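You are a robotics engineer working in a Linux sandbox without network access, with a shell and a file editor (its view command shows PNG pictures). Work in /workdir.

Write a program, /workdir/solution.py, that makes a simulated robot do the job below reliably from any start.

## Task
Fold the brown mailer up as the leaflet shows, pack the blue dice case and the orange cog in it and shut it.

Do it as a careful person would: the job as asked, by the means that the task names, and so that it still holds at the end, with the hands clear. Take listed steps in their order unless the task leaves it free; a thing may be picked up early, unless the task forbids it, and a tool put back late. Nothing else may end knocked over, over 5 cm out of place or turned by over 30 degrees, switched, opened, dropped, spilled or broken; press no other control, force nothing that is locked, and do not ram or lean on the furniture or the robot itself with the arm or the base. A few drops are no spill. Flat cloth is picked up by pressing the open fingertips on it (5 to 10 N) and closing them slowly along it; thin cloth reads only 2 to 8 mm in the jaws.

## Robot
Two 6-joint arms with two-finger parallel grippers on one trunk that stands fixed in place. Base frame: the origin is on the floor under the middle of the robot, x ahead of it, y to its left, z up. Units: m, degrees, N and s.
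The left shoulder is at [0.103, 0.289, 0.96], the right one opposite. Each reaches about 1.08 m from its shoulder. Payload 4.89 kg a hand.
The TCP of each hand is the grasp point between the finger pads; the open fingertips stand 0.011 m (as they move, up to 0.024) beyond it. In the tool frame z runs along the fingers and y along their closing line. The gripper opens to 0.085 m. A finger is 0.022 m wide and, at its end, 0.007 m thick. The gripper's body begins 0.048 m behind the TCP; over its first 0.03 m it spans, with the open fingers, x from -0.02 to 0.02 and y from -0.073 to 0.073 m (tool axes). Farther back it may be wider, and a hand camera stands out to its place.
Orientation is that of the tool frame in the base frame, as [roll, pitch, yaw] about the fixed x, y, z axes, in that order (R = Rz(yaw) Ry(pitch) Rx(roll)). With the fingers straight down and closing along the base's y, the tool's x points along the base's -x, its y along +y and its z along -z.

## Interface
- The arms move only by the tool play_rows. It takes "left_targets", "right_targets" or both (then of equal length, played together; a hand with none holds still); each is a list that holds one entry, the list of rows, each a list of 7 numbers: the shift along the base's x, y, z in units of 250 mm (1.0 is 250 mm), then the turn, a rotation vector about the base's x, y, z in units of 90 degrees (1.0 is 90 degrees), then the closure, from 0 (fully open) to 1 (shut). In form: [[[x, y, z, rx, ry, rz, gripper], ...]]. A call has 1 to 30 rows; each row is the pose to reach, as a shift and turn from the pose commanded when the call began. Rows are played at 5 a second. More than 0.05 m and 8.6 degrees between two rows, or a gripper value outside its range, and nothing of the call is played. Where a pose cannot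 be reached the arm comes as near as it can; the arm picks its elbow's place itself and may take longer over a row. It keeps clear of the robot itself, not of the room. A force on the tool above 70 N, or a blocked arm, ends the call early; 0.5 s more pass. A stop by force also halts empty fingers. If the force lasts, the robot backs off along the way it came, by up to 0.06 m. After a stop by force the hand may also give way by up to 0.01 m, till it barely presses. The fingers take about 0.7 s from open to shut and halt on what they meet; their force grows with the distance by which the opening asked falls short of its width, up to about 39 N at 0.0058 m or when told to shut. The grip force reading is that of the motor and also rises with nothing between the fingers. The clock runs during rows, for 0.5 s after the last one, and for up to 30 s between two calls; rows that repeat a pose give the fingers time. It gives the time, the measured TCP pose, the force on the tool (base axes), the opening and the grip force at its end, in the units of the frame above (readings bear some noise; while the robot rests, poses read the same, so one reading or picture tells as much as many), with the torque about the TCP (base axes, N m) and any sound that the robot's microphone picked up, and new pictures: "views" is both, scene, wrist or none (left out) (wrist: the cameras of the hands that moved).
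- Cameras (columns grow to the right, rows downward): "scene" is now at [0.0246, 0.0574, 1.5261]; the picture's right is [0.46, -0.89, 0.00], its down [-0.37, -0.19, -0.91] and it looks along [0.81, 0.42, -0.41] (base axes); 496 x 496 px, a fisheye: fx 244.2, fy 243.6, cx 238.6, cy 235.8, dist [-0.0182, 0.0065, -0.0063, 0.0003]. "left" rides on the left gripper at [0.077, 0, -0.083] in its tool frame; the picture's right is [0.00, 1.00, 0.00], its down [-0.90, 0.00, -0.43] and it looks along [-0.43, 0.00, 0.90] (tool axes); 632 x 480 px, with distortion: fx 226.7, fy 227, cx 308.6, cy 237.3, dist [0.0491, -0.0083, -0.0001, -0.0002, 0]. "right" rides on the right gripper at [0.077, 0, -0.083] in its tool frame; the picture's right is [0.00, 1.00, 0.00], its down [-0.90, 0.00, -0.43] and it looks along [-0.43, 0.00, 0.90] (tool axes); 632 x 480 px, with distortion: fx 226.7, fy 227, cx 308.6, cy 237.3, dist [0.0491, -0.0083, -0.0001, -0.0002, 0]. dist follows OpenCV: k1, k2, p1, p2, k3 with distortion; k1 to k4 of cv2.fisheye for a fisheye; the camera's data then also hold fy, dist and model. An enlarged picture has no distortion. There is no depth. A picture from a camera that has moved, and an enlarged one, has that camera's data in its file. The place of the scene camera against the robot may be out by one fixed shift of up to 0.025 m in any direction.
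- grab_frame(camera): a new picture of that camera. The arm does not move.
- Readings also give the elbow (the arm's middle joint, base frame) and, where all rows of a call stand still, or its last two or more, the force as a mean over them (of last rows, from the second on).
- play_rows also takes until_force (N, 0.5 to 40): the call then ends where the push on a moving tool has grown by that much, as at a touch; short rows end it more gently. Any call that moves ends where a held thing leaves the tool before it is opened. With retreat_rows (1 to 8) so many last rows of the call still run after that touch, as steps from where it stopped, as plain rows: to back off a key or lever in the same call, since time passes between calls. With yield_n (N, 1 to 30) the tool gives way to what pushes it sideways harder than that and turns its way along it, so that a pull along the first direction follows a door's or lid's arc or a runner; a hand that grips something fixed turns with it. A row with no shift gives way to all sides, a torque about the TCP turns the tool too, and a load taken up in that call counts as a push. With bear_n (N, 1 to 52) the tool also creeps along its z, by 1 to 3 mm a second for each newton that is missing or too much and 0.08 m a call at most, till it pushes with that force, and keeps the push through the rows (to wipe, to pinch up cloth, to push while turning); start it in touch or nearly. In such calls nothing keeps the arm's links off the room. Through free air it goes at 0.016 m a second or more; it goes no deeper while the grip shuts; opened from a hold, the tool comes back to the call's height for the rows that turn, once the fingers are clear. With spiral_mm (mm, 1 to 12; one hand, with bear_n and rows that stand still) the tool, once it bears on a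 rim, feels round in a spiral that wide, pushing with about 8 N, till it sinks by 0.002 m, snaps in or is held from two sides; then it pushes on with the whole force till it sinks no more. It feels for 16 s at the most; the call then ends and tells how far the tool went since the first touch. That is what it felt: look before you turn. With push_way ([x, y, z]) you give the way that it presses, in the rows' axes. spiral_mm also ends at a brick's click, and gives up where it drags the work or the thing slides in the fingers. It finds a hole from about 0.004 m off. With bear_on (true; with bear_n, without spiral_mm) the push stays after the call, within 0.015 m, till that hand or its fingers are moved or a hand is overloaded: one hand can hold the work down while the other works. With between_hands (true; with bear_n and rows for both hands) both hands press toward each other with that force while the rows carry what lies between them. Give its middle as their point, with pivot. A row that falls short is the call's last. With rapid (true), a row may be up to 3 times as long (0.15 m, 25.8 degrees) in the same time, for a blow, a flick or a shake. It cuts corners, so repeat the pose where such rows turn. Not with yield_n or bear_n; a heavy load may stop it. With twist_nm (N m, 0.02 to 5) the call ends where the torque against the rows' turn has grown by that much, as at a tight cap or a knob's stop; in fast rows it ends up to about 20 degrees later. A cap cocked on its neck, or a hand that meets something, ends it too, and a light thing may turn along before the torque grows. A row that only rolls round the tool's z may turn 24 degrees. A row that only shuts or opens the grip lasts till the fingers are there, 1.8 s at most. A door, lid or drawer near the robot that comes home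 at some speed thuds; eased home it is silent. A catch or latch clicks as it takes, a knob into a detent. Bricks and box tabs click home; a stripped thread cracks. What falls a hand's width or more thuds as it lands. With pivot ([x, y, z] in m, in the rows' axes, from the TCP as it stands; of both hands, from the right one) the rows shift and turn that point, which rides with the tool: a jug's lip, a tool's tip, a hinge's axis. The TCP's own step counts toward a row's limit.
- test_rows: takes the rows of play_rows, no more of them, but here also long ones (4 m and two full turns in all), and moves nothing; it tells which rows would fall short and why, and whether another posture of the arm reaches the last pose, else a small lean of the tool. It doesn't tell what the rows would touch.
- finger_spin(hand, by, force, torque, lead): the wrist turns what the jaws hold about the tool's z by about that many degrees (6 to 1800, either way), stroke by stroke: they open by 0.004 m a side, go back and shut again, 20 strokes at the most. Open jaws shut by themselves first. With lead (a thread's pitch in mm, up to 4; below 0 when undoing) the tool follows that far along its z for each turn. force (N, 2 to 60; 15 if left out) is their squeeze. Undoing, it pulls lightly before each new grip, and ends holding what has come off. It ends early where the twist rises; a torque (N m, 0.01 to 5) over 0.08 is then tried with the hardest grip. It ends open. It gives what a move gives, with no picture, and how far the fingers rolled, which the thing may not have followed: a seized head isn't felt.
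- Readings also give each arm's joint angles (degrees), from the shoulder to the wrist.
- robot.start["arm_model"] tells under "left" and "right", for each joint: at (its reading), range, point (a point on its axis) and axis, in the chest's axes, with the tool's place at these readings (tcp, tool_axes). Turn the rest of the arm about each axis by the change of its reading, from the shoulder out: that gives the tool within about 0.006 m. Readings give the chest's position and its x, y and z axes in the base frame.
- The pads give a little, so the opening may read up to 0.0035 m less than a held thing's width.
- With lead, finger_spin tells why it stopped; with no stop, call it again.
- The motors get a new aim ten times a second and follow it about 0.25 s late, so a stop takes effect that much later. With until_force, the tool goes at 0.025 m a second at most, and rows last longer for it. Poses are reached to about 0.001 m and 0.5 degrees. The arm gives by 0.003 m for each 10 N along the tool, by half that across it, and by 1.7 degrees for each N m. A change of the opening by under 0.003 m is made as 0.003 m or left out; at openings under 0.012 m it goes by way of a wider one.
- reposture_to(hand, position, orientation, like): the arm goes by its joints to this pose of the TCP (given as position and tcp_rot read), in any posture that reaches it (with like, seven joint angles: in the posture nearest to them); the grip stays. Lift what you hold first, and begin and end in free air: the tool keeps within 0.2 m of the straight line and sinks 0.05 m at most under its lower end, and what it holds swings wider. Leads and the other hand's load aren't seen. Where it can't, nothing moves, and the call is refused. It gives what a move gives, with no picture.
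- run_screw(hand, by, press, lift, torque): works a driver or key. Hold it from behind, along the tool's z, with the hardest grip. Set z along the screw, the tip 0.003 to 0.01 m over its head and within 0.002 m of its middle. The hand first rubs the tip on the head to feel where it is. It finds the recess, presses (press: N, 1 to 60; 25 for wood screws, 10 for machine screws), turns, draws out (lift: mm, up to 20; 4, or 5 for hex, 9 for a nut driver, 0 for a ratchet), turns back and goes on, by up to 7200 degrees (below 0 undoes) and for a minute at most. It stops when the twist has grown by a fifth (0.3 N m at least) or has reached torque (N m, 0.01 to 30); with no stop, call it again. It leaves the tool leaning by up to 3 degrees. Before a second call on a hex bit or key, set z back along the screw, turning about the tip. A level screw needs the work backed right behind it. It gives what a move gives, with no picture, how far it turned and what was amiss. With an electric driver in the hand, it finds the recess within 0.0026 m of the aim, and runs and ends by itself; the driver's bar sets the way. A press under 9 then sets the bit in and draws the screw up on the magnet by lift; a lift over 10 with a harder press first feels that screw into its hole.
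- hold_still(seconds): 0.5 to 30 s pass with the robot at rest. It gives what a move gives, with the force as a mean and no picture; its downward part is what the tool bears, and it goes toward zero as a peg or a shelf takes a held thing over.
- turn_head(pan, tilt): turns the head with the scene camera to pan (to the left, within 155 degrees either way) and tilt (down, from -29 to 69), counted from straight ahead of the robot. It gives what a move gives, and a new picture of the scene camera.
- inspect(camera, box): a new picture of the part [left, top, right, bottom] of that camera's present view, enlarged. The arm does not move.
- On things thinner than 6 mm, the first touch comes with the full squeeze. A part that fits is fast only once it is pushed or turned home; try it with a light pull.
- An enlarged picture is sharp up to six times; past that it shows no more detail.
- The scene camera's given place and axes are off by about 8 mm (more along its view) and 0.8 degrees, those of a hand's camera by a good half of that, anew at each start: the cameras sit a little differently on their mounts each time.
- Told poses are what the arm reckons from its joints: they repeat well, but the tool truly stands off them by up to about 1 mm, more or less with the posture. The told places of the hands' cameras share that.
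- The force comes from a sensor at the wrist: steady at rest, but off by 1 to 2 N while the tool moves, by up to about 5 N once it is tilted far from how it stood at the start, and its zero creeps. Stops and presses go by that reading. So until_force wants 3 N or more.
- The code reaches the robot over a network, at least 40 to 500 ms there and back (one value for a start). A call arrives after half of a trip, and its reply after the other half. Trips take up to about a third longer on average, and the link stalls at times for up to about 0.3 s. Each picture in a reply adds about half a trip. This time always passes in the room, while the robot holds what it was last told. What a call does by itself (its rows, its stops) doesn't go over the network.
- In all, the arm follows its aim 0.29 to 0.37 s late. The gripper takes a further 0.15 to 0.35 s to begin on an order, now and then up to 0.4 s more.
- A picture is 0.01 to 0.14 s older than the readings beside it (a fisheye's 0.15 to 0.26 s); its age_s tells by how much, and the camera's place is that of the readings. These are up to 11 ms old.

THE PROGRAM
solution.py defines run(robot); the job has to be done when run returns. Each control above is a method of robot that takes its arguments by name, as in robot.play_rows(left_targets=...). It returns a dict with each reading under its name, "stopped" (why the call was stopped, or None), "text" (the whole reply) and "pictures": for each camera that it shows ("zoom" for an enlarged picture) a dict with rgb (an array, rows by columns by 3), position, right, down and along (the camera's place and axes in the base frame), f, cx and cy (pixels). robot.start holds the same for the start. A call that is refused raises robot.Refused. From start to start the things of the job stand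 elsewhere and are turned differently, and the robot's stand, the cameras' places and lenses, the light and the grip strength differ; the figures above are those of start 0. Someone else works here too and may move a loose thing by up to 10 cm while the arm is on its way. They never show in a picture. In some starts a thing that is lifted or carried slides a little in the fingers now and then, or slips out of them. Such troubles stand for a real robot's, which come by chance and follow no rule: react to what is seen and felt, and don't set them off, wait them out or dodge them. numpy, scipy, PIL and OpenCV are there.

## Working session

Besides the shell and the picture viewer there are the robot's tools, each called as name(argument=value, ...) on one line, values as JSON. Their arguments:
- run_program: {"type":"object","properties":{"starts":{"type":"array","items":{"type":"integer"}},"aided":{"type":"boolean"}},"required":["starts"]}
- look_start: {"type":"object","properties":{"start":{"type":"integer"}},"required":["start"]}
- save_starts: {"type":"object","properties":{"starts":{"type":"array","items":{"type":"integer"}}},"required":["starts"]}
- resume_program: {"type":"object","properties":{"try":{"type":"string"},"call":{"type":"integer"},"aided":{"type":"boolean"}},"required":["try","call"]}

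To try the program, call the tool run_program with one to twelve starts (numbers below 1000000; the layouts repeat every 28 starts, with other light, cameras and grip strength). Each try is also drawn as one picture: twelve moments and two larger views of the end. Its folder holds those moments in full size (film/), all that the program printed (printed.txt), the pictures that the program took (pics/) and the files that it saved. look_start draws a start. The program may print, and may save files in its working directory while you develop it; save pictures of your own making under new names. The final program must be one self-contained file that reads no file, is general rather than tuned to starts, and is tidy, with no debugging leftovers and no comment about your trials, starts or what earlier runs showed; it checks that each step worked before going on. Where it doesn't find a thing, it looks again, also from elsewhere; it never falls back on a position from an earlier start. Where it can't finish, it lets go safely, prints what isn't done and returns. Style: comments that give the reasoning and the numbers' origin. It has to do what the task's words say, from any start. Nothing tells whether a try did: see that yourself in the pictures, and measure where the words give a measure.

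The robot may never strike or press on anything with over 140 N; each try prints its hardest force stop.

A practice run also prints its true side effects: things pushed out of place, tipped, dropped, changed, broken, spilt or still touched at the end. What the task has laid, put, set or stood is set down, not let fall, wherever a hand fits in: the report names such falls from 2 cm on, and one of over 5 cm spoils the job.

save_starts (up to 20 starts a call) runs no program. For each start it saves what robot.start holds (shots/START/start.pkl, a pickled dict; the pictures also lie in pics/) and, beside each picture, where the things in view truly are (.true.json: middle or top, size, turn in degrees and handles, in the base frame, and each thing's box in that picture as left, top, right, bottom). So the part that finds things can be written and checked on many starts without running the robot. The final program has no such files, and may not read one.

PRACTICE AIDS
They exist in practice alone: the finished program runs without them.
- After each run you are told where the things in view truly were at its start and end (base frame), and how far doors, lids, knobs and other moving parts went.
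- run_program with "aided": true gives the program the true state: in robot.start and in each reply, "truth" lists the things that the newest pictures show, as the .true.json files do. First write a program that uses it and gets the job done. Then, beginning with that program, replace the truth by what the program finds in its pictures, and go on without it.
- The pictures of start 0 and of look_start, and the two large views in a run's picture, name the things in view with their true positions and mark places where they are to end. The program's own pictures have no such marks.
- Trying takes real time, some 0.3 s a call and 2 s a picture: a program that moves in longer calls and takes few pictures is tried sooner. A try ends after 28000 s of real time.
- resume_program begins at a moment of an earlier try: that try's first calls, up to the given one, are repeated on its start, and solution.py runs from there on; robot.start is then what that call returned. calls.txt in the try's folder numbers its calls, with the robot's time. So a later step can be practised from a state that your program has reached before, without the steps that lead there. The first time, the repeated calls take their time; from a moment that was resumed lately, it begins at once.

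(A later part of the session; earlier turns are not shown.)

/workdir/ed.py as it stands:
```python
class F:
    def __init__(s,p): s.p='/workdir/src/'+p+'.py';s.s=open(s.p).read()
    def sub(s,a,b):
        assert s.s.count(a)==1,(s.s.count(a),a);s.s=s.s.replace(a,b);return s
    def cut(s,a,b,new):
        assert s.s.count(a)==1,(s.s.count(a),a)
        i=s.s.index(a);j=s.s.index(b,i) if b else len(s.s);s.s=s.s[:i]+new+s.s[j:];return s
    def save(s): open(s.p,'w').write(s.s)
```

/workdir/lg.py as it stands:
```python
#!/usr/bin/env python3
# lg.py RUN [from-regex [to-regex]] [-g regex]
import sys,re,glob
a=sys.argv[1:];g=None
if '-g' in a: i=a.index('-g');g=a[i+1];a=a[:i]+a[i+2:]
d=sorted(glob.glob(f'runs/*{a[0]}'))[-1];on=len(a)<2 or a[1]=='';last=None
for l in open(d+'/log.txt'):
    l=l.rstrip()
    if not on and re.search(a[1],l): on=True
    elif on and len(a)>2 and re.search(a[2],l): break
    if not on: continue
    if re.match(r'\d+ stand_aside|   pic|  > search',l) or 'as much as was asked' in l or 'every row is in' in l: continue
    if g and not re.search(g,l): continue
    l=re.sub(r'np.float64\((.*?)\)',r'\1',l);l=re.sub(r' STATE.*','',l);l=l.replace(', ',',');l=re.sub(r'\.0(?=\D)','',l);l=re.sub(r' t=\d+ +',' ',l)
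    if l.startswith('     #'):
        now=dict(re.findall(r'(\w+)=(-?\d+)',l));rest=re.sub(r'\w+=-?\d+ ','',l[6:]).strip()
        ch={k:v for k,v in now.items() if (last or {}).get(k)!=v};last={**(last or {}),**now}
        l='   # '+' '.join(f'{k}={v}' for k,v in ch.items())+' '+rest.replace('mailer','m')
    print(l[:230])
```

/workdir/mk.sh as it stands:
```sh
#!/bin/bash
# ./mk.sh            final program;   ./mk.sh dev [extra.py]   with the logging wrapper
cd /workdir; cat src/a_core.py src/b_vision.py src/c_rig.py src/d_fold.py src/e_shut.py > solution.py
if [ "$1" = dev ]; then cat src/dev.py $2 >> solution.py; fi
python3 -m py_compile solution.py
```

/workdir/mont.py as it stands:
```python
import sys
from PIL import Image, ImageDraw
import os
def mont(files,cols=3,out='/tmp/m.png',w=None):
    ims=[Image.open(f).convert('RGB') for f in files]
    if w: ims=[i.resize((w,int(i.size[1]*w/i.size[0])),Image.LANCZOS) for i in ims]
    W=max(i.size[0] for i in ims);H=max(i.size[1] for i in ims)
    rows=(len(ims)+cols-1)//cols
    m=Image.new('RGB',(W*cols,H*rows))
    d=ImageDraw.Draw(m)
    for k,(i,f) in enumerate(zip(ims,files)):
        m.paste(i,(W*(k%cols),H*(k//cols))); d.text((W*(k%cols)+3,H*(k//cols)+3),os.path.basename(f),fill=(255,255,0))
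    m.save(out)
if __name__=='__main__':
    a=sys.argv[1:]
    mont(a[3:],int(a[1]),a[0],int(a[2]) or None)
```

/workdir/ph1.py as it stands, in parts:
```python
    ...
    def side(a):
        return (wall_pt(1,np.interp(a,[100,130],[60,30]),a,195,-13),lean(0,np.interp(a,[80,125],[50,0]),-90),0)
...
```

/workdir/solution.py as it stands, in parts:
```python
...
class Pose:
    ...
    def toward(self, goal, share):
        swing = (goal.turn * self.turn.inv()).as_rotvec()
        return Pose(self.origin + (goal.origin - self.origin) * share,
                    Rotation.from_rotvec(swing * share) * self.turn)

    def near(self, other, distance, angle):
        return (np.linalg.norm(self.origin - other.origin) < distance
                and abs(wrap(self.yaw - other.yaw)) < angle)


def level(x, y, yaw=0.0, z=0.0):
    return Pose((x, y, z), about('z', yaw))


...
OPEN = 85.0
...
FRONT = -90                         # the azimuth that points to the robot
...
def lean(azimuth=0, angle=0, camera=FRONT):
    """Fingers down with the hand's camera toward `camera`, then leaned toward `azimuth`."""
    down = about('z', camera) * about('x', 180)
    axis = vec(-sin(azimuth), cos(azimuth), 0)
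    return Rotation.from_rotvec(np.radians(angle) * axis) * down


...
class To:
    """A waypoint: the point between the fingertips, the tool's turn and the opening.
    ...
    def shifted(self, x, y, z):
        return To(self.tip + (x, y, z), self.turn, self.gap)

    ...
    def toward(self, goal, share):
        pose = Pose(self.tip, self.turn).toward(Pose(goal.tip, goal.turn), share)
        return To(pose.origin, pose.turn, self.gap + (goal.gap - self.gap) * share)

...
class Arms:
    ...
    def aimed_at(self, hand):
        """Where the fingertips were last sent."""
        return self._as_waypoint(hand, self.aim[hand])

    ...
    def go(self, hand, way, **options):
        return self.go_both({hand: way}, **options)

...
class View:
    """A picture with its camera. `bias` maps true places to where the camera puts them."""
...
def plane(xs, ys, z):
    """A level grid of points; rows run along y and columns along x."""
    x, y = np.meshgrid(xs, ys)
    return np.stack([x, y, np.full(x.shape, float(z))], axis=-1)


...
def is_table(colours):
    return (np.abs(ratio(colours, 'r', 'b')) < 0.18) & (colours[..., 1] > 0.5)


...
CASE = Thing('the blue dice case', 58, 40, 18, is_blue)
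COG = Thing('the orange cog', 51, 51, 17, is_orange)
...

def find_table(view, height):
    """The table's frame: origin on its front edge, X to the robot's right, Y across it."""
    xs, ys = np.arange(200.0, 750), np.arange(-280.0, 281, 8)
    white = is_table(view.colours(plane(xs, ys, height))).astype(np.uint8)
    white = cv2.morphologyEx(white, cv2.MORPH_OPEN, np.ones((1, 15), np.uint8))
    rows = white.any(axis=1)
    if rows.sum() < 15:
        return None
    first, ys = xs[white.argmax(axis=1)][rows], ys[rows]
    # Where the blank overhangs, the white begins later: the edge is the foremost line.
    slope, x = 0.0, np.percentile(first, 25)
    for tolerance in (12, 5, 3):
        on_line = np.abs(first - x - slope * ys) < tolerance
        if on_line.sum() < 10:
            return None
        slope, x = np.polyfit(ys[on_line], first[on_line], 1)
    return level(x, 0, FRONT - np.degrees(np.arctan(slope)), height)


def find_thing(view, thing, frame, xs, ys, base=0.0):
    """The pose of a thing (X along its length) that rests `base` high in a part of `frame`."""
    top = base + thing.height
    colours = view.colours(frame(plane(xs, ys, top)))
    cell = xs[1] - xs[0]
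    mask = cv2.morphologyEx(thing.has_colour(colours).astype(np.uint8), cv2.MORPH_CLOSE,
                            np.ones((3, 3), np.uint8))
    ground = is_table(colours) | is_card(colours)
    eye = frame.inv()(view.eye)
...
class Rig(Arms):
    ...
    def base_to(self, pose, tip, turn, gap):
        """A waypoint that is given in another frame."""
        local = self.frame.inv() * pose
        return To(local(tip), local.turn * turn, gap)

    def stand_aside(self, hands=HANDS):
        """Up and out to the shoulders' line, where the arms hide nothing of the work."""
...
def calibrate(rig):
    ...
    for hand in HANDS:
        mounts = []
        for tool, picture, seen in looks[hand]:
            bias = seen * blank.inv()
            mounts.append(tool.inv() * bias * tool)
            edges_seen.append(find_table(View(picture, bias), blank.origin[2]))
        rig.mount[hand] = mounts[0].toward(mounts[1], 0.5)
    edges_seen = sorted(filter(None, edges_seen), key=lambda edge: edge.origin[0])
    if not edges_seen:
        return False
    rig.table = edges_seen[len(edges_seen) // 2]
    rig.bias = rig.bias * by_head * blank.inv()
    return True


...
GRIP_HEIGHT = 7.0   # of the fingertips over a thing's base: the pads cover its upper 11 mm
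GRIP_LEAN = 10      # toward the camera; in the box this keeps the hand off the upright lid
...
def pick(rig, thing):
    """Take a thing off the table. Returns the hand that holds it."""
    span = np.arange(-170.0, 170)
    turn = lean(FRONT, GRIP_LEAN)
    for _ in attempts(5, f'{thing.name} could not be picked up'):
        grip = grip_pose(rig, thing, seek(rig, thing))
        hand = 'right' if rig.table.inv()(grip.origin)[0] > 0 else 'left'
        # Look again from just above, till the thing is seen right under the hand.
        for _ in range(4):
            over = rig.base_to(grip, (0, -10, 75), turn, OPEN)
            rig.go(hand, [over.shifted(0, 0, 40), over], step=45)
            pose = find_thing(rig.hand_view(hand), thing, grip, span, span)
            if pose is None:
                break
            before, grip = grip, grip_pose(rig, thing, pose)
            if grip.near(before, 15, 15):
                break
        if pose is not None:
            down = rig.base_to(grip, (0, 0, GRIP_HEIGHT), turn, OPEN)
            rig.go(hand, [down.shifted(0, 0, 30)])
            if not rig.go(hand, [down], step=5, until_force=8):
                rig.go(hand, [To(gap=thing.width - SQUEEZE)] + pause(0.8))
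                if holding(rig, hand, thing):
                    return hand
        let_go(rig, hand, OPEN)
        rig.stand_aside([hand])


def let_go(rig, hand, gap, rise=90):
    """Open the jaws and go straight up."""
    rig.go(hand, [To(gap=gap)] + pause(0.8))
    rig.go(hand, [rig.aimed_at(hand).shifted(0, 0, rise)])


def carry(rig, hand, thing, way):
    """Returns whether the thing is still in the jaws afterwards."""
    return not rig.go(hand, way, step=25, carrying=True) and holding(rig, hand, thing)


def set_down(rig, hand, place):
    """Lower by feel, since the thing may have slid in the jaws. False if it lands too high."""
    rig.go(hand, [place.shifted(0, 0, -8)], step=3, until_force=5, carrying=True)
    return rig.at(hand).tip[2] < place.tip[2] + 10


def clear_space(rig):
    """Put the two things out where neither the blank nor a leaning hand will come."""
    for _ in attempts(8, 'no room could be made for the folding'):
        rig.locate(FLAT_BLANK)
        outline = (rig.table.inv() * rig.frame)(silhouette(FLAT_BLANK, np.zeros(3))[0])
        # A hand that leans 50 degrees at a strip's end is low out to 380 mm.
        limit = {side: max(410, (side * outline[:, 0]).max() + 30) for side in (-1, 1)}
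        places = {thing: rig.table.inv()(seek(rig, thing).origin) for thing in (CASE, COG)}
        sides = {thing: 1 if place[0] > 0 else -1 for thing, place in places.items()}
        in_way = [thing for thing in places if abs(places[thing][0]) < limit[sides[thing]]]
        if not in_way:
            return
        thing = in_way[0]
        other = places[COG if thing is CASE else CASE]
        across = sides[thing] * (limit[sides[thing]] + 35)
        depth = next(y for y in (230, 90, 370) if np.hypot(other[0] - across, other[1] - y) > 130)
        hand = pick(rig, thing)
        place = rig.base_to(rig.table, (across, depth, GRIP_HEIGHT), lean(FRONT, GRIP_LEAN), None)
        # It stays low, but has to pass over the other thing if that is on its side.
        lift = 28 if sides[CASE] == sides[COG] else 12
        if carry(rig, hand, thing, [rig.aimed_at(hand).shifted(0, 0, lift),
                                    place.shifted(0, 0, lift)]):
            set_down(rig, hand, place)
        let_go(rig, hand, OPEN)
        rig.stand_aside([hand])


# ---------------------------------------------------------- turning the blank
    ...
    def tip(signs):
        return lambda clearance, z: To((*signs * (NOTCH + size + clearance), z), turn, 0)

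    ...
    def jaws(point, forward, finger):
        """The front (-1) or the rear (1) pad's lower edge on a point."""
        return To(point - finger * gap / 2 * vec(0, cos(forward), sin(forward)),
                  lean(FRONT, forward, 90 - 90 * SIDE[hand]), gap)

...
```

run_program(starts=[5,1,16,8,27,10], aided=true)

```text
start 5: the program ran to its end; ended at 100 s after 61 calls; force stops 0; side effects: pm dice on the floor; pm dice was dropped, not set down; picture: runs/035_start5/film.png
truly, at the start (base frame, m): brown mailer middle [0.642, -0.033, 0.741], turned -90.0 degrees; blue dice case middle [0.807, -0.295, 0.749], turned -178.0 degrees; brown mailer inside top [0.646, -0.033, 0.743], turned -90.0 degrees; orange cog middle [0.825, 0.233, 0.748], turned 151.0 degrees; brown mailer right inner wall middle [0.641, -0.227, 0.741], turned to 0.0 degrees (shut 90.0, open 0.0); brown mailer right wall top middle [0.641, -0.193, 0.741], turned to 0.0 degrees (shut 90.0, open 0.0); brown mailer right back ear middle [0.726, -0.147, 0.741], turned to 0.0 degrees (shut 90.0, open 0.0); brown mailer right outer wall middle [0.641, -0.158, 0.741], turned to -0.0 degrees (shut 90.0, open 0.0); brown mailer right lid wing middle [0.811, -0.138, 0.741], turned to 0.0 degrees (shut 90.0, open 0.0); brown mailer right front ear middle [0.557, -0.146, 0.741], turned to -0.0 degrees (shut 90.0, open 0.0); brown mailer left inner wall middle [0.642, 0.161, 0.741], turned to 0.0 degrees (shut 90.0, open 0.0); brown mailer left wall top middle [0.642, 0.127, 0.741], turned to 0.0 degrees (shut 90.0, open 0.0); brown mailer left outer wall middle [0.642, 0.092, 0.741], turned to -0.0 degrees (shut 90.0, open 0.0); brown mailer left front ear middle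 [0.558, 0.081, 0.741], turned to -0.0 degrees (shut 90.0, open 0.0); brown mailer left back ear middle [0.726, 0.081, 0.741], turned to 0.0 degrees (shut 90.0, open 0.0); brown mailer back wall middle [0.727, -0.033, 0.741], turned to -0.0 degrees (shut 90.0, open 0.0)
truly, at the end (base frame, m): brown mailer middle [0.642, -0.033, 0.741], turned -90.0 degrees; blue dice case middle [-0.101, -0.41, 0.009], turned 129.0 degrees; brown mailer inside top [0.646, -0.033, 0.743], turned -90.0 degrees; orange cog middle [0.825, 0.233, 0.748], turned 151.0 degrees; brown mailer right inner wall middle [0.641, -0.227, 0.741], turned to 0.0 degrees (shut 90.0, open 0.0); brown mailer right wall top middle [0.641, -0.193, 0.741], turned to 0.0 degrees (shut 90.0, open 0.0); brown mailer right front ear middle [0.557, -0.146, 0.741], turned to -0.0 degrees (shut 90.0, open 0.0)
truly, parts that move: brown mailer right inner wall turns from 90 (shut) to 0 (open) degrees: 0 at the start, 0 to 0 on the way, 0 at the end; brown mailer right wall top turns from 90 (shut) to 0 (open) degrees: 0 at the start, 0 to 0 on the way, 0 at the end; brown mailer right back ear turns from 90 (shut) to 0 (open) degrees: 0 at the start, 0 to 0 on the way, 0 at the end; brown mailer right outer wall turns from 90 (shut) to 0 (open) degrees: -0 at the start, -0 to -0 on the way, -0 at the end; brown mailer right lid wing turns from 90 (shut) to 0 (open) degrees: 0 at the start, 0 to 0 on the way, 0 at the end; brown mailer right front ear turns from 90 (shut) to 0 (open) degrees: -0 at the start, -0 to -0 on the way, -0 at the end; brown mailer left inner wall turns from 90 (shut) to 0 (open) degrees: 0 at the start, 0 to 0 on the way, 0 at the end; brown mailer left wall top turns from 90 (shut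) to 0 (open) degrees: 0 at the start, 0 to 0 on the way, 0 at the end
Stopped, because the blue dice case is not to be seen. Not done: folding the mailer, packing it, shutting it.

start 1: the program ran to its end; ended at 244 s after 154 calls; force stops 0; side effects: none; picture: runs/035_start1/film.png
truly, at the start (base frame, m): brown mailer middle [0.577, 0.014, 0.741], turned 133.0 degrees; blue dice case middle [0.752, -0.289, 0.749], turned 148.0 degrees; brown mailer inside top [0.574, 0.012, 0.743], turned 133.0 degrees; orange cog middle [0.555, 0.327, 0.748], turned 54.0 degrees; brown mailer left lid wing middle [0.524, -0.178, 0.741], turned to 0.0 degrees (shut 90.0, open 0.0); brown mailer left back ear middle [0.592, -0.126, 0.741], turned to 0.0 degrees (shut 90.0, open 0.0); brown mailer lid middle [0.453, -0.101, 0.741], turned to -0.0 degrees (shut 90.0, open 0.0); brown mailer back wall middle [0.514, -0.044, 0.741], turned to -0.0 degrees (shut 90.0, open 0.0); brown mailer tuck flap middle [0.394, -0.155, 0.741], turned to -0.0 degrees (shut 90.0, open 0.0); brown mailer left outer wall middle [0.662, -0.077, 0.741], turned to -0.0 degrees (shut 90.0, open 0.0); brown mailer left wall top middle [0.685, -0.103, 0.741], turned to 0.0 degrees (shut 90.0, open 0.0); brown mailer left inner wall middle [0.709, -0.128, 0.741], turned to 0.0 degrees (shut 90.0, open 0.0); brown mailer right front ear middle [0.561, 0.155, 0.741], turned to -0.0 degrees (shut 90.0, open 0.0); brown mailer right lid wing middle [0.381, -0.024, 0.741], turned to 0.0 degrees (shut 90.0, open 0.0); brown mailer right back ear middle [0.438, 0.041, 0.741], turned to 0.0 degrees (shut 90.0, open 0.0); brown mailer left front ear middle [0.716, -0.012, 0.741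], turned to -0.0 degrees (shut 90.0, open 0.0)
truly, at the end (base frame, m): brown mailer middle [0.39, 0.033, 0.742], turned 166.0 degrees; blue dice case middle [0.43, -0.446, 0.749], turned -179.0 degrees; brown mailer inside top [0.389, 0.029, 0.743], turned 166.0 degrees; orange cog middle [0.431, 0.445, 0.748], turned 54.0 degrees; brown mailer tuck flap middle [0.33, -0.21, 0.741], turned to -0.0 degrees (shut 90.0, open 0.0); brown mailer left lid wing middle [0.451, -0.157, 0.742], turned to 0.0 degrees (shut 90.0, open 0.0)
truly, parts that move: brown mailer left lid wing turns from 90 (shut) to 0 (open) degrees: 0 at the start, 0 to 0 on the way, 0 at the end; brown mailer left back ear turns from 90 (shut) to 0 (open) degrees: 0 at the start, -4 to 0.1 on the way, -0.4 at the end; brown mailer lid turns from 90 (shut) to 0 (open) degrees: -0 at the start, -0 to -0 on the way, -0 at the end; brown mailer back wall turns from 90 (shut) to 0 (open) degrees: -0 at the start, -0.1 to 0.3 on the way, -0.1 at the end; brown mailer tuck flap turns from 90 (shut) to 0 (open) degrees: -0 at the start, -0 to -0 on the way, -0 at the end; brown mailer left outer wall turns from 90 (shut) to 0 (open) degrees: -0 at the start, -3.4 to -0 on the way, -0.4 at the end; brown mailer left wall top turns from 90 (shut) to 0 (open) degrees: 0 at the start, 0 to 0.2 on the way, 0.2 at the end; brown mailer left inner wall turns from 90 (shut) to 0 (open) degrees: 0 at the start, 0 to 0.1 on the way, 0.1 at the end
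Stopped, because the blank could not be turned. Not done: folding the mailer, packing it, shutting it.

start 16: the program ran to its end; ended at 93 s after 59 calls; force stops 0; side effects: pm cog on the floor; pm cog was dropped, not set down; picture: runs/035_start16/film.png
truly, at the start (base frame, m): brown mailer middle [0.708, -0.007, 0.741], turned -172.0 degrees; blue dice case middle [0.606, -0.416, 0.749], turned -178.0 degrees; brown mailer inside top [0.708, -0.011, 0.743], turned -172.0 degrees; orange cog middle [0.878, 0.375, 0.748], turned 168.0 degrees; brown mailer right front ear middle [0.584, 0.061, 0.741], turned to -0.0 degrees (shut 90.0, open 0.0); brown mailer front wall middle [0.696, 0.077, 0.741], turned to 0.0 degrees (shut 90.0, open 0.0); brown mailer right outer wall middle [0.584, -0.024, 0.741], turned to -0.0 degrees (shut 90.0, open 0.0); brown mailer left front ear middle [0.809, 0.091, 0.741], turned to -0.0 degrees (shut 90.0, open 0.0); brown mailer right wall top middle [0.549, -0.029, 0.741], turned to -0.0 degrees (shut 90.0, open 0.0); brown mailer right inner wall middle [0.515, -0.034, 0.741], turned to -0.0 degrees (shut 90.0, open 0.0); brown mailer right lid wing middle [0.626, -0.19, 0.741], turned to 0.0 degrees (shut 90.0, open 0.0); brown mailer right back ear middle [0.606, -0.106, 0.741], turned to 0.0 degrees (shut 90.0, open 0.0); brown mailer left outer wall middle [0.831, 0.01, 0.741], turned to -0.0 degrees (shut 90.0, open 0.0); brown mailer back wall middle [0.719, -0.092, 0.741], turned to -0.0 degrees (shut 90.0, open 0.0); brown mailer left wall top middle [0.866, 0.014, 0.741], turned to 0.0 degrees (shut 90.0, open 0.0); brown mailer lid middle [0.731, -0.175, 0.741], turned to -0.0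 degrees (shut 90.0, open 0.0)
truly, at the end (base frame, m): 
truly, parts that move: brown mailer right front ear turns from 90 (shut) to 0 (open) degrees: -0 at the start, -0 to -0 on the way, -0 at the end; brown mailer front wall turns from 90 (shut) to 0 (open) degrees: 0 at the start, 0 to 0 on the way, 0 at the end; brown mailer right outer wall turns from 90 (shut) to 0 (open) degrees: -0 at the start, -0 to -0 on the way, -0 at the end; brown mailer left front ear turns from 90 (shut) to 0 (open) degrees: -0 at the start, -0 to -0 on the way, -0 at the end; brown mailer right wall top turns from 90 (shut) to 0 (open) degrees: -0 at the start, -0 to -0 on the way, -0 at the end; brown mailer right inner wall turns from 90 (shut) to 0 (open) degrees: -0 at the start, -0 to -0 on the way, -0 at the end; brown mailer right lid wing turns from 90 (shut) to 0 (open) degrees: 0 at the start, 0 to 0 on the way, 0 at the end; brown mailer right back ear turns from 90 (shut) to 0 (open) degrees: 0 at the start, 0 to 0 on the way, 0 at the end
Stopped, because the orange cog is not to be seen. Not done: folding the mailer, packing it, shutting it.

start 8: the program ran to its end; ended at 104 s after 66 calls; force stops 1, the hardest at 91 N; side effects: none; picture: runs/035_start8/film.png
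truly, at the start (base frame, m): brown mailer middle [0.636, -0.125, 0.741], turned -43.0 degrees; blue dice case middle [0.671, -0.386, 0.749], turned 44.0 degrees; brown mailer inside top [0.638, -0.123, 0.743], turned -43.0 degrees; orange cog middle [0.555, 0.118, 0.748], turned 120.0 degrees; brown mailer right front ear middle [0.661, -0.265, 0.741], turned to -0.0 degrees (shut 90.0, open 0.0); brown mailer right inner wall middle [0.777, -0.258, 0.741], turned to 0.0 degrees (shut 90.0, open 0.0); brown mailer left back ear middle [0.61, 0.014, 0.741], turned to 0.0 degrees (shut 90.0, open 0.0); brown mailer left inner wall middle [0.494, 0.007, 0.741], turned to 0.0 degrees (shut 90.0, open 0.0); brown mailer right wall top middle [0.752, -0.235, 0.741], turned to 0.0 degrees (shut 90.0, open 0.0); brown mailer left wall top middle [0.519, -0.016, 0.741], turned to 0.0 degrees (shut 90.0, open 0.0); brown mailer left outer wall middle [0.544, -0.04, 0.741], turned to -0.0 degrees (shut 90.0, open 0.0); brown mailer right outer wall middle [0.727, -0.211, 0.741], turned to -0.0 degrees (shut 90.0, open 0.0); brown mailer left lid wing middle [0.675, 0.07, 0.741], turned to 0.0 degrees (shut 90.0, open 0.0); brown mailer front wall middle [0.577, -0.188, 0.741], turned to 0.0 degrees (shut 90.0, open 0.0); brown mailer left front ear middle [0.495, -0.109, 0.741], turned to -0.0 degrees (shut 90.0, open 0.0); brown mailer back wall middle [0.694, -0.063, 0.741], turned to -0.0 degrees (shut 90.0, open 0.0)
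truly, at the end (base frame, m): brown mailer middle [0.361, 0.006, 0.742], turned -65.0 degrees; blue dice case middle [0.431, -0.445, 0.749], turned 0.0 degrees; brown mailer inside top [0.364, 0.008, 0.743], turned -65.0 degrees; orange cog middle [0.43, 0.445, 0.748], turned 118.0 degrees; brown mailer left lid wing middle [0.469, 0.174, 0.742], turned to 0.2 degrees (shut 90.0, open 0.0); brown mailer right inner wall middle [0.444, -0.169, 0.743], turned to 0.4 degrees (shut 90.0, open 0.0); brown mailer left back ear middle [0.388, 0.145, 0.742], turned to 0.3 degrees (shut 90.0, open 0.0); brown mailer right wall top middle [0.429, -0.138, 0.742], turned to 0.6 degrees (shut 90.0, open 0.0)
truly, parts that move: brown mailer right front ear turns from 90 (shut) to 0 (open) degrees: -0 at the start, -0 to 0.6 on the way, 0.1 at the end; brown mailer right inner wall turns from 90 (shut) to 0 (open) degrees: 0 at the start, 0 to 0.4 on the way, 0.4 at the end; brown mailer left back ear turns from 90 (shut) to 0 (open) degrees: 0 at the start, -0.3 to 0.3 on the way, 0.3 at the end; brown mailer left inner wall turns from 90 (shut) to 0 (open) degrees: 0 at the start, -0.1 to 0 on the way, -0.1 at the end; brown mailer right wall top turns from 90 (shut) to 0 (open) degrees: 0 at the start, 0 to 0.6 on the way, 0.6 at the end; brown mailer left wall top turns from 90 (shut) to 0 (open) degrees: 0 at the start, -0.2 to 0 on the way, -0.2 at the end; brown mailer left outer wall turns from 90 (shut) to 0 (open) degrees: -0 at the start, -0.8 to -0 on the way, -0.7 at the end; brown mailer right outer wall turns from 90 (shut) to 0 (open) degrees: -0 at the start, -0 to 0.2 on the way, 0.1 at the end
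Stopped, because a move was stopped: stopped in row 30 (left hand): the force on the tool passed its limit at 91 N (the readings are from after the stop); the commanded pose is now the measured one. Not done: folding the mailer, packing it, shutting it.

start 27: the program ran to its end; ended at 110 s after 58 calls; force stops 0; side effects: pm dice on the floor; pm dice was dropped, not set down; blue dice case was let fall 71 cm into its place; picture: runs/035_start27/film.png
truly, at the start (base frame, m): brown mailer middle [0.741, 0.153, 0.741], turned 140.0 degrees; blue dice case middle [0.709, -0.269, 0.749], turned -35.0 degrees; brown mailer inside top [0.738, 0.15, 0.743], turned 140.0 degrees; orange cog middle [0.674, 0.431, 0.748], turned -46.0 degrees; brown mailer tuck flap middle [0.58, -0.038, 0.741], turned to -0.0 degrees (shut 90.0, open 0.0); brown mailer right front ear middle [0.708, 0.291, 0.741], turned to -0.0 degrees (shut 90.0, open 0.0); brown mailer right inner wall middle [0.593, 0.278, 0.741], turned to 0.0 degrees (shut 90.0, open 0.0); brown mailer lid middle [0.632, 0.023, 0.741], turned to -0.0 degrees (shut 90.0, open 0.0); brown mailer right wall top middle [0.619, 0.256, 0.741], turned to 0.0 degrees (shut 90.0, open 0.0); brown mailer left lid wing middle [0.712, -0.045, 0.741], turned to 0.0 degrees (shut 90.0, open 0.0); brown mailer right outer wall middle [0.645, 0.234, 0.741], turned to -0.0 degrees (shut 90.0, open 0.0); brown mailer right lid wing middle [0.551, 0.091, 0.741], turned to 0.0 degrees (shut 90.0, open 0.0); brown mailer back wall middle [0.686, 0.087, 0.741], turned to -0.0 degrees (shut 90.0, open 0.0); brown mailer left back ear middle [0.774, 0.015, 0.741], turned to 0.0 degrees (shut 90.0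, open 0.0); brown mailer front wall middle [0.796, 0.218, 0.741], turned to 0.0 degrees (shut 90.0, open 0.0); brown mailer right back ear middle [0.6, 0.162, 0.741], turned to 0.0 degrees (shut 90.0, open 0.0)
truly, at the end (base frame, m): brown mailer middle [0.741, 0.153, 0.741], turned 140.0 degrees; blue dice case middle [0.457, -0.442, 0.009], turned -6.0 degrees; brown mailer inside top [0.738, 0.15, 0.743], turned 140.0 degrees; orange cog middle [0.674, 0.431, 0.748], turned -46.0 degrees; brown mailer right inner wall middle [0.593, 0.278, 0.741], turned to 0.0 degrees (shut 90.0, open 0.0); brown mailer right wall top middle [0.619, 0.256, 0.741], turned to 0.0 degrees (shut 90.0, open 0.0); brown mailer right outer wall middle [0.645, 0.234, 0.741], turned to -0.0 degrees (shut 90.0, open 0.0); brown mailer right front ear middle [0.708, 0.291, 0.741], turned to -0.0 degrees (shut 90.0, open 0.0); brown mailer right back ear middle [0.6, 0.162, 0.741], turned to 0.0 degrees (shut 90.0, open 0.0)
truly, parts that move: brown mailer tuck flap turns from 90 (shut) to 0 (open) degrees: -0 at the start, -0 to -0 on the way, -0 at the end; brown mailer right front ear turns from 90 (shut) to 0 (open) degrees: -0 at the start, -0 to -0 on the way, -0 at the end; brown mailer right inner wall turns from 90 (shut) to 0 (open) degrees: 0 at the start, 0 to 0 on the way, 0 at the end; brown mailer lid turns from 90 (shut) to 0 (open) degrees: -0 at the start, -0 to -0 on the way, -0 at the end; brown mailer right wall top turns from 90 (shut) to 0 (open) degrees: 0 at the start, 0 to 0 on the way, 0 at the end; brown mailer left lid wing turns from 90 (shut) to 0 (open) degrees: 0 at the start, 0 to 0 on the way, 0 at the end; brown mailer right outer wall turns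 from 90 (shut) to 0 (open) degrees: -0 at the start, -0 to -0 on the way, -0 at the end; brown mailer right lid wing turns from 90 (shut) to 0 (open) degrees: 0 at the start, 0 to 0 on the way, 0 at the end
Stopped, because the blue dice case is not to be seen. Not done: folding the mailer, packing it, shutting it.

start 10: the program ran to its end; ended at 67 s after 43 calls; force stops 0; side effects: none; picture: runs/035_start10/film.png
truly, at the start (base frame, m): brown mailer middle [0.747, 0.004, 0.741], turned 30.0 degrees; blue dice case middle [0.924, -0.231, 0.749], turned -162.0 degrees; brown mailer inside top [0.745, 0.007, 0.743], turned 30.0 degrees; orange cog middle [0.866, 0.292, 0.748], turned 150.0 degrees; brown mailer left front ear middle [0.69, -0.126, 0.741], turned to -0.0 degrees (shut 90.0, open 0.0); brown mailer tuck flap middle [0.623, 0.221, 0.741], turned to -0.0 degrees (shut 90.0, open 0.0); brown mailer left lid wing middle [0.571, 0.099, 0.741], turned to 0.0 degrees (shut 90.0, open 0.0); brown mailer lid middle [0.663, 0.151, 0.741], turned to -0.0 degrees (shut 90.0, open 0.0); brown mailer left inner wall middle [0.578, -0.093, 0.741], turned to 0.0 degrees (shut 90.0, open 0.0); brown mailer left wall top middle [0.608, -0.076, 0.741], turned to -0.0 degrees (shut 90.0, open 0.0); brown mailer left back ear middle [0.606, 0.02, 0.741], turned to 0.0 degrees (shut 90.0, open 0.0); brown mailer left outer wall middle [0.638, -0.058, 0.741], turned to -0.0 degrees (shut 90.0, open 0.0); brown mailer front wall middle [0.789, -0.07, 0.741], turned to 0.0 degrees (shut 90.0, open 0.0); brown mailer back wall middle [0.704, 0.078, 0.741], turned to -0.0 degrees (shut 90.0, open 0.0); brown mailer right lid wing middle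 [0.754, 0.203, 0.741], turned to 0.0 degrees (shut 90.0, open 0.0); brown mailer right back ear middle [0.804, 0.133, 0.741], turned to 0.0 degrees (shut 90.0, open 0.0)
truly, at the end (base frame, m): brown mailer middle [0.747, 0.004, 0.741], turned 30.0 degrees; blue dice case middle [0.924, -0.231, 0.749], turned -162.0 degrees; brown mailer inside top [0.745, 0.007, 0.743], turned 30.0 degrees; orange cog middle [0.866, 0.292, 0.748], turned 150.0 degrees; brown mailer tuck flap middle [0.623, 0.221, 0.741], turned to -0.0 degrees (shut 90.0, open 0.0)
truly, parts that move: brown mailer left front ear turns from 90 (shut) to 0 (open) degrees: -0 at the start, -0 to -0 on the way, -0 at the end; brown mailer tuck flap turns from 90 (shut) to 0 (open) degrees: -0 at the start, -0 to -0 on the way, -0 at the end; brown mailer left lid wing turns from 90 (shut) to 0 (open) degrees: 0 at the start, 0 to 0 on the way, 0 at the end; brown mailer lid turns from 90 (shut) to 0 (open) degrees: -0 at the start, -0 to -0 on the way, -0 at the end; brown mailer left inner wall turns from 90 (shut) to 0 (open) degrees: 0 at the start, 0 to 0 on the way, 0 at the end; brown mailer left wall top turns from 90 (shut) to 0 (open) degrees: -0 at the start, -0 to -0 on the way, -0 at the end; brown mailer left back ear turns from 90 (shut) to 0 (open) degrees: 0 at the start, 0 to 0 on the way, 0 at the end; brown mailer left outer wall turns from 90 (shut) to 0 (open) degrees: -0 at the start, -0 to -0 on the way, -0 at the end
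Stopped, because the blue dice case is not to be seen. Not done: folding the mailer, packing it, shutting it.
```

```bash
cd /workdir; for s in 5 8 10; do ./lg.py 035_start$s '' 'clear_space' -g '>' ; done; python3 mont.py /tmp/m.png 2 500 $(ls runs/035_start5/pics/0[01]*_{left,right}.png | grep -v 000_ | head -4)
```

```text
  > find_table ([433.1,0,740],-89.7)
  > fit_mailer ([642.4,-22.6,751],-90.1)
  > fit_mailer ([639.4,-40.6,751.8],-90.2)
  > fit_mailer ([642,-34.3,735.5],-90.2)
  > fit_mailer ([643.1,-31,735],-90.3)
  > fit_mailer ([632.2,-46,736.4],-90.1)
  > find_table None
  > find_table ([200.1,0,740],-89.9)
  > find_table None
  > find_table None
  > calibrate (True,([641.7,-32.1,740],-90.2),([200.1,0,740],-89.9),[([5.6,1.9,-11.6],[0.08,0.75,-0.05]),([-4.1,-0.6,4.8],[0.01,0.55,0.05])])
  > find_table ([361.4,0,740],-89.6)
  > fit_mailer ([639.5,-122.8,741.4],-42.9)
  > fit_mailer ([633.7,-128.8,738.5],-42.9)
  > fit_mailer ([631.5,-110.4,743.7],-43)
  > fit_mailer ([637.3,-140,744.6],-43)
  > fit_mailer ([650.1,-133.7,738.7],-43.1)
  > find_table ([200,0,740],-90)
  > find_table ([200,0,740],-90)
  > find_table ([200,0,740],-89.9)
  > find_table ([200,0,740],-90)
  > calibrate (True,([635.5,-125.5,740],-43),([200,0,740],-90),[([0.8,-0.5,-0.3],[-0.78,0.48,-0.04]),([12.1,-1.9,-4.6],[0.2,0.61,0.05])])
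  > find_table ([504.7,0,740],-89.3)
  > fit_mailer ([746.7,3.3,744.8],29.8)
  > fit_mailer ([744.3,5.8,743.9],29.8)
  > fit_mailer ([754,8.5,740.1],29.7)
  > fit_mailer ([739.9,-1.8,739.7],29.7)
  > fit_mailer ([723.6,13.2,714.8],30.2)
  > find_table None
  > find_table None
  > find_table ([200.6,0,740],-90.1)
  > find_table ([201.3,0,740],-89.7)
  > calibrate (True,([746.2,4,740],29.7),([201.3,0,740],-89.7),[([-0.5,-0.3,-4.2],[-0.34,-0.17,-0.06]),([4,6,0.3],[-0.25,0.22,0.06])])
```

View /tmp/m.png

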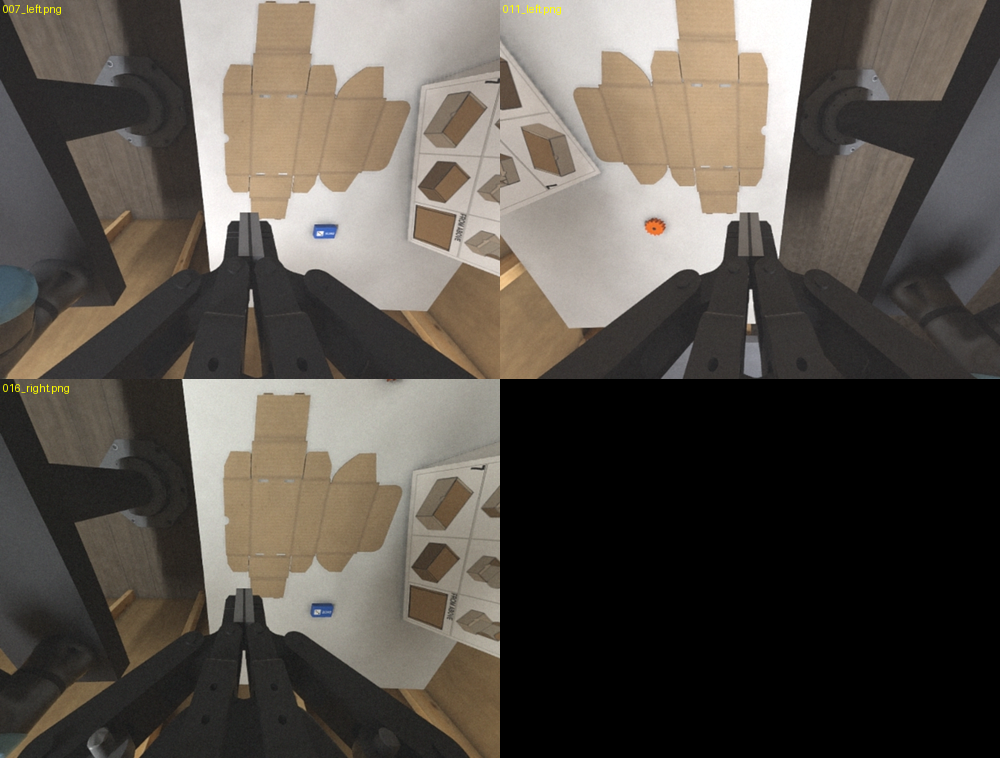

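```bash
cd /workdir; python3 - <<'E'
from ed import F
f=F('b_vision')
f.cut('def find_table','def find_thing','''def find_table(view, height):
    """The table's frame: origin on its front edge, X to the robot's right, Y across it."""
    band = 6
    xs, ys = np.arange(200.0, 750), np.arange(-280.0, 281, 8)
    colours = cv2.blur(view.colours(plane(xs, ys, height)), (band, 1))
    # The floor can be as pale as the table in shade, so the edge is known by its step.
    behind, before = colours[:, band:], colours[:, :-band]
    step = (behind - before)[..., 2] * (is_table(behind) & (behind[..., 2] > 0.65))
    peaks = (step > 0.25) & (step == cv2.dilate(step, np.ones((1, 4 * band + 1), np.uint8)))
    row, column = np.nonzero(peaks)
    if len(row) == 0:
        return None
    found, ys = xs[column] + band / 2 - 0.5, ys[row]
    # The blank and the fingers make such steps too, but no line across the whole view.
    lines = [(slope, x) for slope in np.arange(-0.1, 0.11, 0.02) for x in xs[::3]]
    slope, x = max(lines, key=lambda line: np.sum(np.abs(found - np.polyval(line, ys)) < 4))
    for tolerance in (6, 3):
        on_line = np.abs(found - x - slope * ys) < tolerance
        if on_line.sum() < 25:
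            return None
        slope, x = np.polyfit(ys[on_line], found[on_line], 1)
    return level(x, 0, FRONT - np.degrees(np.arctan(slope)), height)


''');f.save()
f=F('c_rig')
f.cut('def set_down','def clear_space','''def set_down(rig, hand, place):
    """Lower by feel, since the thing may have slid in the jaws. Returns whether it landed."""
    return bool(rig.go(hand, [place.shifted(0, 0, -8)], step=3, until_force=5, carrying=True))


''')
f.cut('''        hand = pick(rig, thing)
        place = rig.base_to(rig.table, (across''','''        let_go(rig, hand, OPEN)
        rig.stand_aside([hand])


# ---------------------------------------------------------- turning''','''        hand = pick(rig, thing)
        found_at = rig.aimed_at(hand)
        spot = rig.base_to(rig.table, (across, depth, GRIP_HEIGHT), lean(FRONT, GRIP_LEAN), None)
        # It stays low, but has to pass over the other thing if that is on its side.
        lift = 28 if sides[CASE] == sides[COG] else 12
        for place in (spot, found_at):      # back again if there is no table under the spot
            way = [To(place.tip if place is None else rig.aimed_at(hand).tip * (1, 1, 0)
                      + (0, 0, GRIP_HEIGHT + lift)), place.shifted(0, 0, lift)]
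            if not carry(rig, hand, thing, way) or set_down(rig, hand, place):
                break
'''.replace('''To(place.tip if place is None else rig.aimed_at(hand).tip * (1, 1, 0)
                      + (0, 0, GRIP_HEIGHT + lift))''','To((*rig.aimed_at(hand).tip[:2], GRIP_HEIGHT + lift))'))
f.sub('''    if not edges_seen:
        return False
    rig.table = edges_seen[len(edges_seen) // 2]
''','''    if len(edges_seen) < 2 or not edges_seen[0].near(edges_seen[-1], 8, 2):
        return False
    rig.table = edges_seen[0].toward(edges_seen[-1], 0.5)
''')
f.save()
E
./mk.sh; cat > /tmp/tt.py <<'E'
import sys,json,glob,pickle,time,numpy as np
sys.path.insert(0,'/workdir')
from solution import *
from PIL import Image
def load(f):
    c=json.load(open(f[:-4]+'.json'));c['rgb']=np.array(Image.open(f).convert('RGB'));return c
p=lambda t:None if t is None else (round(t.origin[0],1),round(t.yaw,1))
for d in sorted(glob.glob('/workdir/runs/035*')):
    t=time.time()
    print(d[-8:],[(f[-9:-4],p(find_table(View(load(f)),740))) for f in sorted(glob.glob(d+'/pics/0[012]*.png')) if '000_' not in f and 'scene' not in f][:6],round(time.time()-t,1))
E
python3 /tmp/tt.py | sed 's/np.float64//g'
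```

```text
5_start1 [('_zoom', ((334.8), (-90.6))), ('_left', ((353.7), (-90.7))), ('_left', ((365.8), (-90.7))), ('right', ((364.5), (-89.8))), ('right', ((361.1), (-89.9))), ('_zoom', ((334.6), (-90.7)))] 0.3
_start10 [('_zoom', ((504.7), (-89.4))), ('_left', ((560.4), (-90.0))), ('_left', ((558.0), (-89.9))), ('right', ((567.6), (-90.0))), ('right', ((553.4), (-89.9))), ('_zoom', ((504.6), (-89.4)))] 0.3
_start16 [('_zoom', ((481.6), (-90.9))), ('_left', ((509.5), (-90.0))), ('_left', ((510.6), (-90.0))), ('right', ((509.1), (-89.8))), ('right', ((507.7), (-89.7))), ('_zoom', ((481.4), (-90.9)))] 0.3
_start27 [('_zoom', ((477.5), (-89.7))), ('_left', ((513.5), (-89.9))), ('_left', ((506.9), (-89.9))), ('right', ((512.2), (-90.0))), ('right', ((514.2), (-90.2))), ('_zoom', ((477.2), (-89.6)))] 0.3
5_start5 [('_zoom', ((433.5), (-89.7))), ('_left', ((457.8), (-89.9))), ('_left', ((455.0), (-90.2))), ('right', ((461.9), (-90.1))), ('right', ((462.9), (-90.1))), ('_zoom', ((433.3), (-89.7)))] 0.3
5_start8 [('_zoom', ((361.4), (-89.7))), ('_left', ((365.1), (-89.8))), ('_left', ((358.4), (-90.0))), ('right', ((354.6), (-89.8))), ('right', ((361.0), (-90.1))), ('_zoom', None)] 0.3
```

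```bash
cd /workdir; ./mk.sh dev; sed -n '/^def clear_space/,/^# ---/p' src/c_rig.py | tail -22
```

```text
        sides = {thing: 1 if place[0] > 0 else -1 for thing, place in places.items()}
        in_way = [thing for thing in places if abs(places[thing][0]) < limit[sides[thing]]]
        if not in_way:
            return
        thing = in_way[0]
        other = places[COG if thing is CASE else CASE]
        across = sides[thing] * (limit[sides[thing]] + 35)
        depth = next(y for y in (230, 90, 370) if np.hypot(other[0] - across, other[1] - y) > 130)
        hand = pick(rig, thing)
        found_at = rig.aimed_at(hand)
        spot = rig.base_to(rig.table, (across, depth, GRIP_HEIGHT), lean(FRONT, GRIP_LEAN), None)
        # It stays low, but has to pass over the other thing if that is on its side.
        lift = 28 if sides[CASE] == sides[COG] else 12
        for place in (spot, found_at):      # back again if there is no table under the spot
            way = [To((*rig.aimed_at(hand).tip[:2], GRIP_HEIGHT + lift)), place.shifted(0, 0, lift)]
            if not carry(rig, hand, thing, way) or set_down(rig, hand, place):
                break
        let_go(rig, hand, OPEN)
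        rig.stand_aside([hand])


# ---------------------------------------------------------- turning the blank
```

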